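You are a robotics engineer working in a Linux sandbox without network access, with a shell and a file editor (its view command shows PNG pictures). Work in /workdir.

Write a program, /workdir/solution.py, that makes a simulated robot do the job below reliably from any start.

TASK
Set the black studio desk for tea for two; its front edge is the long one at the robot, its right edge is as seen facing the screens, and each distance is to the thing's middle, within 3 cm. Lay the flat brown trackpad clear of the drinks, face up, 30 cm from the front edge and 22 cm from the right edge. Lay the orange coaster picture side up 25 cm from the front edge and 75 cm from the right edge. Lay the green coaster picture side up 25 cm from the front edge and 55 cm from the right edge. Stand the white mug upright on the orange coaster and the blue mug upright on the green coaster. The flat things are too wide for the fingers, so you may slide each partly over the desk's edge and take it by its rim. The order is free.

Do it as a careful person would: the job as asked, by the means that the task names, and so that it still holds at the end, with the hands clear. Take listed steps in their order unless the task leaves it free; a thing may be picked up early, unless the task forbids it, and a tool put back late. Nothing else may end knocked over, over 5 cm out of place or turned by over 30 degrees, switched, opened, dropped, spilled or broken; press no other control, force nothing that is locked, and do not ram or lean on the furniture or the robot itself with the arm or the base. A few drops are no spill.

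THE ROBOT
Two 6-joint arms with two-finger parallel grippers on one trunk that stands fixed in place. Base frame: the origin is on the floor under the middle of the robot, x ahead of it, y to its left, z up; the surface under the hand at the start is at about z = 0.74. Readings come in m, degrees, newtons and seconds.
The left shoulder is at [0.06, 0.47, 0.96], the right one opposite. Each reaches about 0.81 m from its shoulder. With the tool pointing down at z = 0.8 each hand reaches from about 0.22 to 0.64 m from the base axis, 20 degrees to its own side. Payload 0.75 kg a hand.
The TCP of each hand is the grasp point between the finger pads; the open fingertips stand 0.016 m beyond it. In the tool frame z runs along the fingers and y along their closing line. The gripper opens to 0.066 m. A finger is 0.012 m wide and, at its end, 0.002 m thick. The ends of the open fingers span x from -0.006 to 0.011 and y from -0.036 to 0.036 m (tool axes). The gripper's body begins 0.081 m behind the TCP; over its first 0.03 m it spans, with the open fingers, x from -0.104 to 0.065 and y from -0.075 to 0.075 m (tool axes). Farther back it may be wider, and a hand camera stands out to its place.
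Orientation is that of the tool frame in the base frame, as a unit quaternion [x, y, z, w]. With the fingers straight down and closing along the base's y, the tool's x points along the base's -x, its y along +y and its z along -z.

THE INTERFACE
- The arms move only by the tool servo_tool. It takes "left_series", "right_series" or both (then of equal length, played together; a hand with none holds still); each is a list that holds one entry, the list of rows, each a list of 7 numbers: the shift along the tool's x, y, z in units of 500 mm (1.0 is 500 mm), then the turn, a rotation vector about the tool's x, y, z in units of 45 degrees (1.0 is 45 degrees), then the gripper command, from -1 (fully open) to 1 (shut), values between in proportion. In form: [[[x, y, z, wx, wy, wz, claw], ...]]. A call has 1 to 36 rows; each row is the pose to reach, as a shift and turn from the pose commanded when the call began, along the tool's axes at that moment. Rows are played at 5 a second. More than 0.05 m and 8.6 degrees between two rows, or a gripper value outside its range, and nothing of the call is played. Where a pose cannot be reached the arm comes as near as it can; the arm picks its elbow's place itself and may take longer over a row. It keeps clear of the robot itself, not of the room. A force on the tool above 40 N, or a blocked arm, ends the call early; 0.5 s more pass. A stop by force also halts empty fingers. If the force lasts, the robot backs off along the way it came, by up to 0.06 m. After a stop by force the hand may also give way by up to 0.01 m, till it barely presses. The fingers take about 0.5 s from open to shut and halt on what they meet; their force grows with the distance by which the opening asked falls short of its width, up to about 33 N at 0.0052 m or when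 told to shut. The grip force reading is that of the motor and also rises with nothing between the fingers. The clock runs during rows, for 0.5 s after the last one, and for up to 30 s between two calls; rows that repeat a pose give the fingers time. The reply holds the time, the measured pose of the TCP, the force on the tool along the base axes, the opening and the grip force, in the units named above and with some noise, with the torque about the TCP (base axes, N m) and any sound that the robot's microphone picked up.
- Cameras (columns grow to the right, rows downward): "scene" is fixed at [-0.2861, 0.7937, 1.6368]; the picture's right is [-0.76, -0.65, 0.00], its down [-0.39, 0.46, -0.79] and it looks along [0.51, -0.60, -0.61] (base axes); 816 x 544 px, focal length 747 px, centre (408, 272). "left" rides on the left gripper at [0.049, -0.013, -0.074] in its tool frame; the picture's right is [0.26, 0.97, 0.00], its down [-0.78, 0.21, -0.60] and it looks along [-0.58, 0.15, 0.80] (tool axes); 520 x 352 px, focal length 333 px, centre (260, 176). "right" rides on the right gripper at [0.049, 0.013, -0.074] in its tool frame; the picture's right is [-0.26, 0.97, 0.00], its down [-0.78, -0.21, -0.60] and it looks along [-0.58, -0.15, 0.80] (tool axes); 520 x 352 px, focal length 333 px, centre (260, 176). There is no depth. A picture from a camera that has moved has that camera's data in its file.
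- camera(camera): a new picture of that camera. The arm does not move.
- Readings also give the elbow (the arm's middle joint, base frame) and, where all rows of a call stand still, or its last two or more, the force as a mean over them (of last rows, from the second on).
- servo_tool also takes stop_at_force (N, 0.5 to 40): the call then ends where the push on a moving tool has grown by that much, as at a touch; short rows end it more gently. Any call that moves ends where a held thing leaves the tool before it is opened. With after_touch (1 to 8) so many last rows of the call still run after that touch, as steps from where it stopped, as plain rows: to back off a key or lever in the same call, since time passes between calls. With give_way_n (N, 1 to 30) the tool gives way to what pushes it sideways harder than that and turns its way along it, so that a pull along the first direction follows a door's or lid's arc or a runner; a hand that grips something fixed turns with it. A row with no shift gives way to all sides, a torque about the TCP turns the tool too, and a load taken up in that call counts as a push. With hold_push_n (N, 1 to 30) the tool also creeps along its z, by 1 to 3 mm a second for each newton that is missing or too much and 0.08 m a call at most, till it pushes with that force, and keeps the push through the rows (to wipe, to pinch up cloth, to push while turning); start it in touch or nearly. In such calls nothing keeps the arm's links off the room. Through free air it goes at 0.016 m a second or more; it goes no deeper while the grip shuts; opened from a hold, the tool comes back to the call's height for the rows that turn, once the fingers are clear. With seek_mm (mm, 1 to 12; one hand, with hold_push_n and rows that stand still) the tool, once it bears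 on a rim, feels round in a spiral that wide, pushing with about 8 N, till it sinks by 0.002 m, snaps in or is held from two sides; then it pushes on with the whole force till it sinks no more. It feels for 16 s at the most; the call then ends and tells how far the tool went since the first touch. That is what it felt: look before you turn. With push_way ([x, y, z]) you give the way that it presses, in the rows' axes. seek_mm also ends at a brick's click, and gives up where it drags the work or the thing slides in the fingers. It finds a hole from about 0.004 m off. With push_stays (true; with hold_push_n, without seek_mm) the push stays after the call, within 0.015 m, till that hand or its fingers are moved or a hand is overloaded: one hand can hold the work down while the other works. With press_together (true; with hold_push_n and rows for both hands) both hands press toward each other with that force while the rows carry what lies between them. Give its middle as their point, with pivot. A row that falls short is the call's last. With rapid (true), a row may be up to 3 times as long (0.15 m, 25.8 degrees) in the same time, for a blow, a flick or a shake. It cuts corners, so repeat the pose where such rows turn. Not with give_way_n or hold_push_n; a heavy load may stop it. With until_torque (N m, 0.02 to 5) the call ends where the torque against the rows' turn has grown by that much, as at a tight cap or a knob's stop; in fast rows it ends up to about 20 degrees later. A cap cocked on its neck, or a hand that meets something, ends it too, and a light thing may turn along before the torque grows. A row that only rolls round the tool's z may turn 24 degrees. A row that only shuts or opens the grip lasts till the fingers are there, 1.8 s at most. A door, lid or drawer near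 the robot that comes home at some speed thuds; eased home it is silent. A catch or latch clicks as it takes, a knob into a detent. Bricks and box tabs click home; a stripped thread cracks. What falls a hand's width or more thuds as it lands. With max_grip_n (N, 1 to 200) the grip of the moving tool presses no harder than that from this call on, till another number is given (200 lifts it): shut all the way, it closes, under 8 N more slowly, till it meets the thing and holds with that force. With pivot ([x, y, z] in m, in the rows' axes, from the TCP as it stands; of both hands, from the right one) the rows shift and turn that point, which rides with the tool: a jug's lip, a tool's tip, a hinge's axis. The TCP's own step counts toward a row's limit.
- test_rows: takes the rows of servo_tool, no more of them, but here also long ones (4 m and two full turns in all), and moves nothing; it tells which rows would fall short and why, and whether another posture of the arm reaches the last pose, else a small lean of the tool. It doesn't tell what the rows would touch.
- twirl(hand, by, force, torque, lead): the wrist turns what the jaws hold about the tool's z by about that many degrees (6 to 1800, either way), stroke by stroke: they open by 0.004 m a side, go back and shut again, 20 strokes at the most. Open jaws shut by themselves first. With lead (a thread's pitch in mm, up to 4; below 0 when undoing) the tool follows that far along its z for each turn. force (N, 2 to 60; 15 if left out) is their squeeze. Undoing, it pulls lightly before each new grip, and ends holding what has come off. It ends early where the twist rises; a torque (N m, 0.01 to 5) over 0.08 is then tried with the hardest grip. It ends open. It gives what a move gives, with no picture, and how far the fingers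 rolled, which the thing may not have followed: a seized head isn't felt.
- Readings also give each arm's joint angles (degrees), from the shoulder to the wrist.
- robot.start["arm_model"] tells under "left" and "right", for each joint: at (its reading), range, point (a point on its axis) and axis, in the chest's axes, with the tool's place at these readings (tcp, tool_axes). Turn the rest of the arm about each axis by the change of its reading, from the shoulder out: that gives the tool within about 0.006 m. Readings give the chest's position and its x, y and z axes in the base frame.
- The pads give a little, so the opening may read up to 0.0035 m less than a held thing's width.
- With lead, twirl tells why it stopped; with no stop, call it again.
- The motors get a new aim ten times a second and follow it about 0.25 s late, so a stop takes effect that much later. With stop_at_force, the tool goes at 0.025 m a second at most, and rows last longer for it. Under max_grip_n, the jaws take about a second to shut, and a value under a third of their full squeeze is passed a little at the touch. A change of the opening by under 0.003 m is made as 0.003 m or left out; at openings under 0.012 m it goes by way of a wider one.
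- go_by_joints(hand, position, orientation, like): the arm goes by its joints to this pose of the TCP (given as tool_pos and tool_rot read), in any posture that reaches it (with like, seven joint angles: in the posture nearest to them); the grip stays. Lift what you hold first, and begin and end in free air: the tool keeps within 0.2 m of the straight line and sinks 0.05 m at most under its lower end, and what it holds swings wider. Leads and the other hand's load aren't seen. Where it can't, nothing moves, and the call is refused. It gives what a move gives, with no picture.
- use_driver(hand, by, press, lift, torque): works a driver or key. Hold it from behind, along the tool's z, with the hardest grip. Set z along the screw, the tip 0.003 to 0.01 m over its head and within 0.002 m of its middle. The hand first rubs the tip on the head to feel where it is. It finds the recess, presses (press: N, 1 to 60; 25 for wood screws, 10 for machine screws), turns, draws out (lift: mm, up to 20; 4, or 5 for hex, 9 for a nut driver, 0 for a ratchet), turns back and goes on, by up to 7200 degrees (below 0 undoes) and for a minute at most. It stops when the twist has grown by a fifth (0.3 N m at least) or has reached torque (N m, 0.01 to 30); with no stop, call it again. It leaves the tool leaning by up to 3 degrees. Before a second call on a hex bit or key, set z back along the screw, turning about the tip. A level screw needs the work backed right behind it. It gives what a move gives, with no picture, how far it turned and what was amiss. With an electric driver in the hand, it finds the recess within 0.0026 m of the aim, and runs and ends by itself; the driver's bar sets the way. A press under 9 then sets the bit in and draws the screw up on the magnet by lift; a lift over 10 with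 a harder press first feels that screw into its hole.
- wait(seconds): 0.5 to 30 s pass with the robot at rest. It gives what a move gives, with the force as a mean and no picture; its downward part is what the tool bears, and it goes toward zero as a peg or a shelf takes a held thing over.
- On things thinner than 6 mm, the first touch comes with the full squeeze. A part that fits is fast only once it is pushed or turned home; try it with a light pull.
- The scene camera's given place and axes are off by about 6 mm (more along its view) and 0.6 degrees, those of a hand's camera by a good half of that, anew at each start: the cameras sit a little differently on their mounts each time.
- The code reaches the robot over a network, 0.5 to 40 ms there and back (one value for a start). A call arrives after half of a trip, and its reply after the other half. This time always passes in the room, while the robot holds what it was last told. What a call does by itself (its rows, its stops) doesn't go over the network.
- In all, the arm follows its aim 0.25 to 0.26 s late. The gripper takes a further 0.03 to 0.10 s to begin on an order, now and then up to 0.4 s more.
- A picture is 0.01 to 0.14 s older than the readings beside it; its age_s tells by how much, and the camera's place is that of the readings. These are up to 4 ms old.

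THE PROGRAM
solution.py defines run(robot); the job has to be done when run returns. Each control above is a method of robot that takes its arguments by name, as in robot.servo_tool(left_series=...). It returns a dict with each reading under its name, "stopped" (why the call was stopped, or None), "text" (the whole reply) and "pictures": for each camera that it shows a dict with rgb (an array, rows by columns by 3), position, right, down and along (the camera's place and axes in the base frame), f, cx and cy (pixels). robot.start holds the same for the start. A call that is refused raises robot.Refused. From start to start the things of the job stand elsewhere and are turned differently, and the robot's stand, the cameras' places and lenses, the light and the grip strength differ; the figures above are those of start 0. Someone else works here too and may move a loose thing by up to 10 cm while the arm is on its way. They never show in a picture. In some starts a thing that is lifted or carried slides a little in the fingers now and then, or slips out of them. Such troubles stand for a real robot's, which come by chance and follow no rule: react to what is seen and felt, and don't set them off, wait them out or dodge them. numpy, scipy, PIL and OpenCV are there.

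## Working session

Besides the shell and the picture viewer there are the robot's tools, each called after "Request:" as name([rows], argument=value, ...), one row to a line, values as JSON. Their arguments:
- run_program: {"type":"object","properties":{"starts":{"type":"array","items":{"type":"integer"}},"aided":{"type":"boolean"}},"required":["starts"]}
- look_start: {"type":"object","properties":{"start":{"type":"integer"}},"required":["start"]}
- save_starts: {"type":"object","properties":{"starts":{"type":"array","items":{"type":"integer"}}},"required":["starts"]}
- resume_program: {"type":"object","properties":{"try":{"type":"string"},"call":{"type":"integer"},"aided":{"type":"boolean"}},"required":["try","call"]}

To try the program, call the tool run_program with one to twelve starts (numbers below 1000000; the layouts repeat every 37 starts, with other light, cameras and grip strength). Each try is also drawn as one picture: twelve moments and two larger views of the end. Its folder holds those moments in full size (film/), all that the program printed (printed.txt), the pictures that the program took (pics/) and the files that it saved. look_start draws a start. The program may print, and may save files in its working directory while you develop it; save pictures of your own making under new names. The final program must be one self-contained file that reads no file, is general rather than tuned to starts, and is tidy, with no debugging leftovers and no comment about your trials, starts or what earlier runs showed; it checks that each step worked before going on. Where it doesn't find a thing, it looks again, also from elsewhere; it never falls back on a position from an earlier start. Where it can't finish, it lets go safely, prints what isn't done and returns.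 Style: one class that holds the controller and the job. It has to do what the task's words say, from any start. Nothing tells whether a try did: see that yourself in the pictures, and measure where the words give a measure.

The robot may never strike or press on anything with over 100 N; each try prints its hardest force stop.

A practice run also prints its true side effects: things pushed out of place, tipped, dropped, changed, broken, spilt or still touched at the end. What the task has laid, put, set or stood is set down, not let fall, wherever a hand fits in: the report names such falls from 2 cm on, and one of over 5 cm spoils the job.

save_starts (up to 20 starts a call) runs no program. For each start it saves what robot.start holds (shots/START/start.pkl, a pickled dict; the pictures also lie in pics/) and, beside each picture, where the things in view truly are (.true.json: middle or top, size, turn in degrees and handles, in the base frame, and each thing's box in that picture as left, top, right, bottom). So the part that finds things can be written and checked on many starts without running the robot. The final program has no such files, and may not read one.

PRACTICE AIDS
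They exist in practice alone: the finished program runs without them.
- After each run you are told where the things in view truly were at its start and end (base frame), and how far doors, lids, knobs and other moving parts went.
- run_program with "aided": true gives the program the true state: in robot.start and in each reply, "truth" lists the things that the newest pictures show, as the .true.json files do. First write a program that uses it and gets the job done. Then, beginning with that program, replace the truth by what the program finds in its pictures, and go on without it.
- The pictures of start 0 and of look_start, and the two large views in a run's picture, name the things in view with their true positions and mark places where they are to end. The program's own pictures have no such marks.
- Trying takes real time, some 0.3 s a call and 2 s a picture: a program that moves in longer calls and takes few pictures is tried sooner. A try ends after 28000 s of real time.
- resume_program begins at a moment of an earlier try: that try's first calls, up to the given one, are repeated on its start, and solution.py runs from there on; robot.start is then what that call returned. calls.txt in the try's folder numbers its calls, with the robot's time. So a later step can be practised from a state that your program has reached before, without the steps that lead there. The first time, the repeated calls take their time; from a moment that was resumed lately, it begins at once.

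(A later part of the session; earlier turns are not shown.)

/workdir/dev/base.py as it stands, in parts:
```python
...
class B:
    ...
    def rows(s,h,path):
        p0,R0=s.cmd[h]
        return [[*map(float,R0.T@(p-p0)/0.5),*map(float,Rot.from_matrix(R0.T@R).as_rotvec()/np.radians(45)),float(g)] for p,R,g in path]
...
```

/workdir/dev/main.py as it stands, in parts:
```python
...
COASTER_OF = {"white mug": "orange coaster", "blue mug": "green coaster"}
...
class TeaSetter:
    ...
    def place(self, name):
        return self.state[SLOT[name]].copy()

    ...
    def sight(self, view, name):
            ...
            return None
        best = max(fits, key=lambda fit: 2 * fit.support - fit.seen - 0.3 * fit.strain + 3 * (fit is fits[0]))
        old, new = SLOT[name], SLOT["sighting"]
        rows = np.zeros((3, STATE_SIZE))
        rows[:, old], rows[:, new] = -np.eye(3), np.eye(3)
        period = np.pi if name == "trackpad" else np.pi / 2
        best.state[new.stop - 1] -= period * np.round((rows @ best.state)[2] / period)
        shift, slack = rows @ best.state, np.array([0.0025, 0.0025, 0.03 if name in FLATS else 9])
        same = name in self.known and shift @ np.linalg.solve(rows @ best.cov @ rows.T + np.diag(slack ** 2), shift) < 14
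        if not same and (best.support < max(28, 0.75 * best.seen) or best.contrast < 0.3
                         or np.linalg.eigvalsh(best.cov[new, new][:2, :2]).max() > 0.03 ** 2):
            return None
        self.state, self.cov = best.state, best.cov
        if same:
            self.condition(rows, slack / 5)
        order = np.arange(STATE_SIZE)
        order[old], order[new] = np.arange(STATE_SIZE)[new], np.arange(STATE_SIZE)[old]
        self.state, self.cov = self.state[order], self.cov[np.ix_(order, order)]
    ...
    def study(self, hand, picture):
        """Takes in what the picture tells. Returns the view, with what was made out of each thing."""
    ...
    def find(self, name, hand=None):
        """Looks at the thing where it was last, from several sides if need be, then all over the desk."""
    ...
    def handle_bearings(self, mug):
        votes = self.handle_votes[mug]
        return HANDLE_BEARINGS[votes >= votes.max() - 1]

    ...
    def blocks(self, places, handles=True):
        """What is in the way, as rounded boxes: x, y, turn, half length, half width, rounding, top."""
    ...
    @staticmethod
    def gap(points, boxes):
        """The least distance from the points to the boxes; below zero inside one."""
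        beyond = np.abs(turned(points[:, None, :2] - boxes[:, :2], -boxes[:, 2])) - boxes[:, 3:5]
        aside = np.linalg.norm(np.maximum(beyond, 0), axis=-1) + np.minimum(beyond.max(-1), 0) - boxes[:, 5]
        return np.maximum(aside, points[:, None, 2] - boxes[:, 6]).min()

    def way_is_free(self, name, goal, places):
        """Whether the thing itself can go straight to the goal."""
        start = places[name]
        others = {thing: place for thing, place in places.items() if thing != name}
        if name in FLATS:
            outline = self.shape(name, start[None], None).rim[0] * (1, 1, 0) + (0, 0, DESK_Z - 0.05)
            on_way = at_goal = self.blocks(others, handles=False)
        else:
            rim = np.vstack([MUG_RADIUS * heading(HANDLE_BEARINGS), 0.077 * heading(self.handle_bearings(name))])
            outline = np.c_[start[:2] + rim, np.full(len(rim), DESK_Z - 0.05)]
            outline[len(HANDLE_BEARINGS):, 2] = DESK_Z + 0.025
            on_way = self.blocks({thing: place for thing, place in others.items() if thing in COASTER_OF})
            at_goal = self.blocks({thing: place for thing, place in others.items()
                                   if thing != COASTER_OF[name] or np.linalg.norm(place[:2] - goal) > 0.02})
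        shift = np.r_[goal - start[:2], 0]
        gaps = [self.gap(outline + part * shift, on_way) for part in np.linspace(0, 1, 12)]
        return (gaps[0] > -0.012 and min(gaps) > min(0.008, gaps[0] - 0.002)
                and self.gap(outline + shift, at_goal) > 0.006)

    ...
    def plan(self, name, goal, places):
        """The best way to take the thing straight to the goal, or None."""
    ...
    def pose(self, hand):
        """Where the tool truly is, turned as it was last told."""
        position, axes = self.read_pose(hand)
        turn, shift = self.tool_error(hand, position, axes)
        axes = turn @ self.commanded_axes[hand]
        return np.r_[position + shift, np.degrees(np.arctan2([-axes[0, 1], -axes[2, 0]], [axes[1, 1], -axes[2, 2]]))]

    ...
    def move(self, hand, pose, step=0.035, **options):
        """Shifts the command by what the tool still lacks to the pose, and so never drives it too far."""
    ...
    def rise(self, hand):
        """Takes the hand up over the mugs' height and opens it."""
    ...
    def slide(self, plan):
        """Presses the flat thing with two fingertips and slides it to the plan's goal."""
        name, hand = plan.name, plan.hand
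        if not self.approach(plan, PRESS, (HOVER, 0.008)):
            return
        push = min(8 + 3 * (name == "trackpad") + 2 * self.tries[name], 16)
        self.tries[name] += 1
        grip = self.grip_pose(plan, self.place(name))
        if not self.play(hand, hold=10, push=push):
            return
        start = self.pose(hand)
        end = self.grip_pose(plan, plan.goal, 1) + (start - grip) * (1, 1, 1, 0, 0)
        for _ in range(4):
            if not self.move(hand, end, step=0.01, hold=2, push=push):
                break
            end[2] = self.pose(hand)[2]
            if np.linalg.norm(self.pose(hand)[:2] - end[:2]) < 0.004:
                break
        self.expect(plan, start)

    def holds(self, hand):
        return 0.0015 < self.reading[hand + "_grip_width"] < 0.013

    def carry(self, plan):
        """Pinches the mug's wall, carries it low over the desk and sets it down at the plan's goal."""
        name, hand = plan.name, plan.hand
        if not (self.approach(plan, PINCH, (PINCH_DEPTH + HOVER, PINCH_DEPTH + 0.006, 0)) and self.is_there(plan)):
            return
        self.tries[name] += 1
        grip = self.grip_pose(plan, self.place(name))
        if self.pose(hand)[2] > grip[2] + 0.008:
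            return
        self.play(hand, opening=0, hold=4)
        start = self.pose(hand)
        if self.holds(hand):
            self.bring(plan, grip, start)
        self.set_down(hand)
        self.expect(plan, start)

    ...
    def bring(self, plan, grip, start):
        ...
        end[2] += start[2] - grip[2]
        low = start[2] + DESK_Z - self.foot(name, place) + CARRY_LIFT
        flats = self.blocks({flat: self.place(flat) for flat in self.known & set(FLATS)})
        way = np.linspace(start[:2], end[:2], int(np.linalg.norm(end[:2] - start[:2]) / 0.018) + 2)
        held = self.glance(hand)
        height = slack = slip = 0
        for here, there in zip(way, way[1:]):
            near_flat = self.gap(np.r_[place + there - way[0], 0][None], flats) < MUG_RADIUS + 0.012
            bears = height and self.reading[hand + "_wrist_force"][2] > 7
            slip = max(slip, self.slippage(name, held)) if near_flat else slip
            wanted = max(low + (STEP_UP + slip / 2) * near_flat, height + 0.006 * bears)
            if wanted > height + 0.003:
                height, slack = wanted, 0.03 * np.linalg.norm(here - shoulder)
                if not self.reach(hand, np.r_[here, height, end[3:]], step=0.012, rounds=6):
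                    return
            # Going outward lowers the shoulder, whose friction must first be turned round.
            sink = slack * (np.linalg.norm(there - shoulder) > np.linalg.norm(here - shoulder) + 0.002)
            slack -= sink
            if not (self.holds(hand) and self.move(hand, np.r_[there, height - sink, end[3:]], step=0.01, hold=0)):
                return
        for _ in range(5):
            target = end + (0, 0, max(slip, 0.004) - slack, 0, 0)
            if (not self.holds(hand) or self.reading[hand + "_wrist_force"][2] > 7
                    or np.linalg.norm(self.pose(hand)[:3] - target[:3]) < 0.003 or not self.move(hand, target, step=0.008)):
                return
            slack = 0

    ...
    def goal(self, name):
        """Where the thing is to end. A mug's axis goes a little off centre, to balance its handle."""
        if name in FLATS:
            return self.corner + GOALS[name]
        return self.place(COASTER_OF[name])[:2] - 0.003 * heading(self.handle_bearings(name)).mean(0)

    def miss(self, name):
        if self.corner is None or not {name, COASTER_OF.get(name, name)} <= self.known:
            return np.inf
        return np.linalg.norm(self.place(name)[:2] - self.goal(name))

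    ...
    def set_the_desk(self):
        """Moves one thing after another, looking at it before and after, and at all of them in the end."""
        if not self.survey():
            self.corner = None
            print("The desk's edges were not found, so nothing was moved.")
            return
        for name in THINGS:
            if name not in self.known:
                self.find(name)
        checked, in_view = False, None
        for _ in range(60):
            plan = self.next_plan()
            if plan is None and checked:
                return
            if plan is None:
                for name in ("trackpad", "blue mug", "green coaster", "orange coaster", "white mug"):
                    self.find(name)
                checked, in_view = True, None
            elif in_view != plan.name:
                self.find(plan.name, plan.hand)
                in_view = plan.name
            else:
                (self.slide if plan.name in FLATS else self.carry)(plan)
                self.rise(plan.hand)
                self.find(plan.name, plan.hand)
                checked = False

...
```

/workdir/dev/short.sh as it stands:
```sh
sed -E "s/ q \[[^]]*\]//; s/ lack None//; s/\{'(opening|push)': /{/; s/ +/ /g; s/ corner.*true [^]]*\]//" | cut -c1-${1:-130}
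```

```bash
cd /workdir && python3 - <<'E'
s=open('dev/main.py').read()
s=s.replace('''        same = name in self.known and shift @ np.linalg.solve(rows @ best.cov @ rows.T + np.diag(slack ** 2), shift) < 14
''','''        surprise = shift @ np.linalg.solve(rows @ best.cov @ rows.T + np.diag(slack ** 2), shift)
        same = name in self.known and surprise < 14
''')
s=s.replace('''            if (not self.holds(hand) or self.reading[hand + "_wrist_force"][2] > 7
                    or np.linalg.norm(self.pose(hand)[:3] - target[:3]) < 0.003 or not self.move(hand, target, step=0.008)):
''','''            arrived = self.is_borne(hand) or np.linalg.norm(self.pose(hand)[:3] - target[:3]) < 0.003
            if arrived or not (self.holds(hand) and self.move(hand, target, step=0.008)):
''')
s=s.replace('''            bears = height and self.reading[hand + "_wrist_force"][2] > 7
''','''            drags = height and self.is_borne(hand)
''').replace("height + 0.006 * bears)","height + 0.006 * drags)")
s=s.replace('''    def carry(self, plan):''','''    def is_borne(self, hand):
        """Whether something pushes up on the hand or on what it holds."""
        return self.reading[hand + "_wrist_force"][2] > 7

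    def carry(self, plan):''')
s=s.replace('''        push = min(8 + 3 * (name == "trackpad") + 2 * self.tries[name], 16)
        self.tries[name] += 1
''','''        push = min(8 + 3 * (name == "trackpad") + 2 * self.tries[name], 16)
''')
s=s.replace('''            return
        self.tries[name] += 1
        grip = self.grip_pose''','''            return
        grip = self.grip_pose''')
s=s.replace('''                self.rise(plan.hand)
                self.find(plan.name, plan.hand)
''','''                self.tries[plan.name] += 1
                self.rise(plan.hand)
                self.find(plan.name, plan.hand)
''')
open('dev/main.py','w').write(s)
E
grep -n "tries" dev/main.py; grep -E "^(look|PLAN)" runs/013_start59/trace.txt | dev/short.sh 150 | sed -n '1,26p' | grep -E "whi|PLAN"
```

```text
118:        self.tries = dict.fromkeys(THINGS, 0)
861:        push = min(8 + 3 * (name == "trackpad") + 2 * self.tries[name], 16)
971:        return self.miss(name) < (0.02 if loaded else min(0.008 + 0.003 * self.tries[name], 0.02))
976:        return [name for name in order if name in self.known and not self.is_done(name) and self.tries[name] < 7
1011:                self.tries[plan.name] += 1
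look 0 t5 l [ 358 360 1016 -1 -6] | whi t 62/64 c1.0 s0 [-6 3]
look 2 t14 l [ 282 99 1001 0 -15] | whi t 11/12 c0.9 s0 [-5 0] | gre t 25/25 c0.6 s0 [-3 -1] | ora t 64/64 c0.8 s0 [-4 -1]
PLAN orange coaster left yaw -44 leans (0, 5) off [-0. 0.] cost 0.0 from [339. 115.2] to [496. 150.]
PLAN green coaster left yaw -56 leans (10, 30) off [-11.1 16.7] cost 2.0 from [324.1 -45.4] to [496. -50.]
PLAN blue mug right yaw 9 leans (15, 15) off [ 5.9 -36. ] cost 0.9 from [ 507.8 -155.1] to [501.9 -50.1] handle [340. 350.]
PLAN trackpad right yaw 82 leans (0, 0) off [-0. -0.] cost 0.5 from [ 295.5 -309.9] to [ 546. -378.]
```

```bash
cd /workdir && grep -E "^(look|PLAN)" runs/013_start59/trace.txt | dev/short.sh 150 | sed -n '27,40p' | grep -E "whi|PLAN"; grep "^PLAN white" runs/013_start59/trace.txt | cut -c150-500
```

```text
look 23 t172 l [539 304 938 1 -5] | whi t 59/64 c1.0 s0 [-6 3]
look 24 t174 l [541 306 940 1 -5] | whi t 59/64 c1.0 s0 [-6 2]
PLAN white mug left yaw 5 leans (15, 15) off [-3.2 36.4] cost 1.1 from [609.1 330.8] to [500.5 152.6] handle [170. 180.]
look 25 t177 l [603 367 887 5 15] | whi t 15/15 c0.0 s0 [-6 2]
look 26 t216 l [433 135 961 -6 -5] | whi t 61/64 c1.0 s0 [-6 4] | ora t 36/39 c0.6 s0 [-6 3]
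look 30 t231 l [405 132 946 -6 -5] | whi t 61/64 c1.0 s0 [-6 4] | ora t 39/40 c0.7 s0 [-6 3]
look 31 t232 l [433 135 939 -5 -5] | whi t 61/64 c1.0 s0 [-6 4] | ora t 36/39 c0.6 s0 [-5 3]
[170. 180.]
```

```bash
cd /workdir && cat > dev/h59.py <<'E'
import sys,pickle,numpy as np
sys.path.insert(0,'dev'); import main as S
from types import SimpleNamespace
np.set_printoptions(suppress=True,linewidth=200,precision=3)
L=pickle.load(open('runs/013_start59/log.pkl','rb')); st=pickle.load(open('shots/22/start.pkl','rb'))
c=S.TeaSetter(SimpleNamespace(start=st))
for i,(tag,cam,r) in enumerate(L[:14]):
    c.state,c.cov,c.known,c.desk_colours,c.corner=pickle.loads(r['mem']); c.reading=r; c.study(cam,r['pictures'][cam])
print(c.corner,np.degrees(c.handle_bearings('white mug')),c.place('white mug'),[round(c.miss(n),4) for n in S.THINGS])
P={n:c.place(n) for n in c.known}
print(c.way_is_free('white mug',c.goal('white mug'),P), c.plan('white mug',c.goal('white mug'),P))
E
python3 dev/h59.py; grep -E "^(look|PLAN)" runs/013_start59/trace.txt | dev/short.sh 110 | sed -n '8,18p'
```

```text
[ 0.246 -0.6  ] [  0.  10.  20.  30.  40. 160. 170. 180. 190. 320. 330. 340. 350.] [ 0.608  0.33  -0.08 ] [np.float64(0.2599), np.float64(0.0031), np.float64(0.0059), np.float64(0.2102), np.float64(0.1062)]
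False None
look 7 t39 l [245 96 943 -7 -5] | gre t 16/16 c0.3 s0 [-4 1] | ora t 64/64 c0.8 s0 [-5 0]
PLAN orange coaster left yaw -44 leans (0, 5) off [-0. 0.] cost 0.0 from [339. 115.2] to [496. 150.]
look 8 t43 l [352 102 789 -44 0] | ora t 31/31 c0.8 s0 [-5 0]
look 9 t61 l [408 129 947 -6 -5] | ora t 64/64 c0.8 s0 [-6 0]
look 10 t64 l [237 4 954 -48 -5] | blu t 41/42 c1.0 s0 [-1 3] | gre t 64/64 c0.6 s0 [-4 2]
PLAN green coaster left yaw -56 leans (10, 30) off [-11.1 16.7] cost 2.0 from [324.1 -45.4] to [496. -50.]
look 11 t68 l [317 -33 786 -56 10] | gre t 35/35 c0.5 s0 [-4 1]
look 12 t86 l [378 38 951 -50 5] | blu t 60/64 c0.9 s0 [-1 2] | gre t 64/64 c0.6 s0 [-5 3] | ora t 35/35 c0.8 
look 13 t92 r [ 436 -142 940 5 -5] | blu t 64/64 c0.9 s0 [-2 4] | gre t 41/41 c0.5 s0 [-5 3]
PLAN blue mug right yaw 9 leans (15, 15) off [ 5.9 -36. ] cost 0.9 from [ 507.8 -155.1] to [501.9 -50.1] handl
look 14 t96 r [ 509 -191 885 9 15] | blu t 17/17 c-0.1 s0 [-2 4]
```

```bash
cd /workdir && python3 - <<'E'
s=open('dev/main.py').read()
s=s.replace('''    def gap(points, boxes):
        """The least distance from the points to the boxes; below zero inside one."""''','''    def gap(points, boxes, axis=None):
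        """The least distance to the boxes, from all points or (axis 1) from each; below zero inside one."""''')
s=s.replace("return np.maximum(aside, points[:, None, 2] - boxes[:, 6]).min()","return np.maximum(aside, points[:, None, 2] - boxes[:, 6]).min(axis)")
s=s.replace('''            on_way = self.blocks({thing: place for thing, place in others.items() if thing in COASTER_OF})
''','''            on_way = self.blocks({thing: place for thing, place in others.items() if thing in COASTER_OF})
            # An unseen handle cannot be where something else stands.
            outline = outline[self.gap(outline, on_way, axis=1) > -0.012]
''')
s=s.replace('''        shift = np.r_[goal - start[:2], 0]
        gaps = [''','''        if not len(outline):
            return False
        shift = np.r_[goal - start[:2], 0]
        gaps = [''')
open('dev/main.py','w').write(s)
E
python3 dev/h59.py | cut -c1-200; cat dev/main.py dev/wrap.py > solution.py
```

```text
[ 0.246 -0.6  ] [  0.  10.  20.  30.  40. 160. 170. 180. 190. 320. 330. 340. 350.] [ 0.608  0.33  -0.08 ] [np.float64(0.2599), np.float64(0.0031), np.float64(0.0059), np.float64(0.2102), np.float64(0.
True namespace(name='white mug', goal=array([0.498, 0.152]), hand='left', yaw=np.float64(4.836541673518759), offset=array([-0.003,  0.036]), leans=(15, 15), cost=np.float64(1.1927198097994816))
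```

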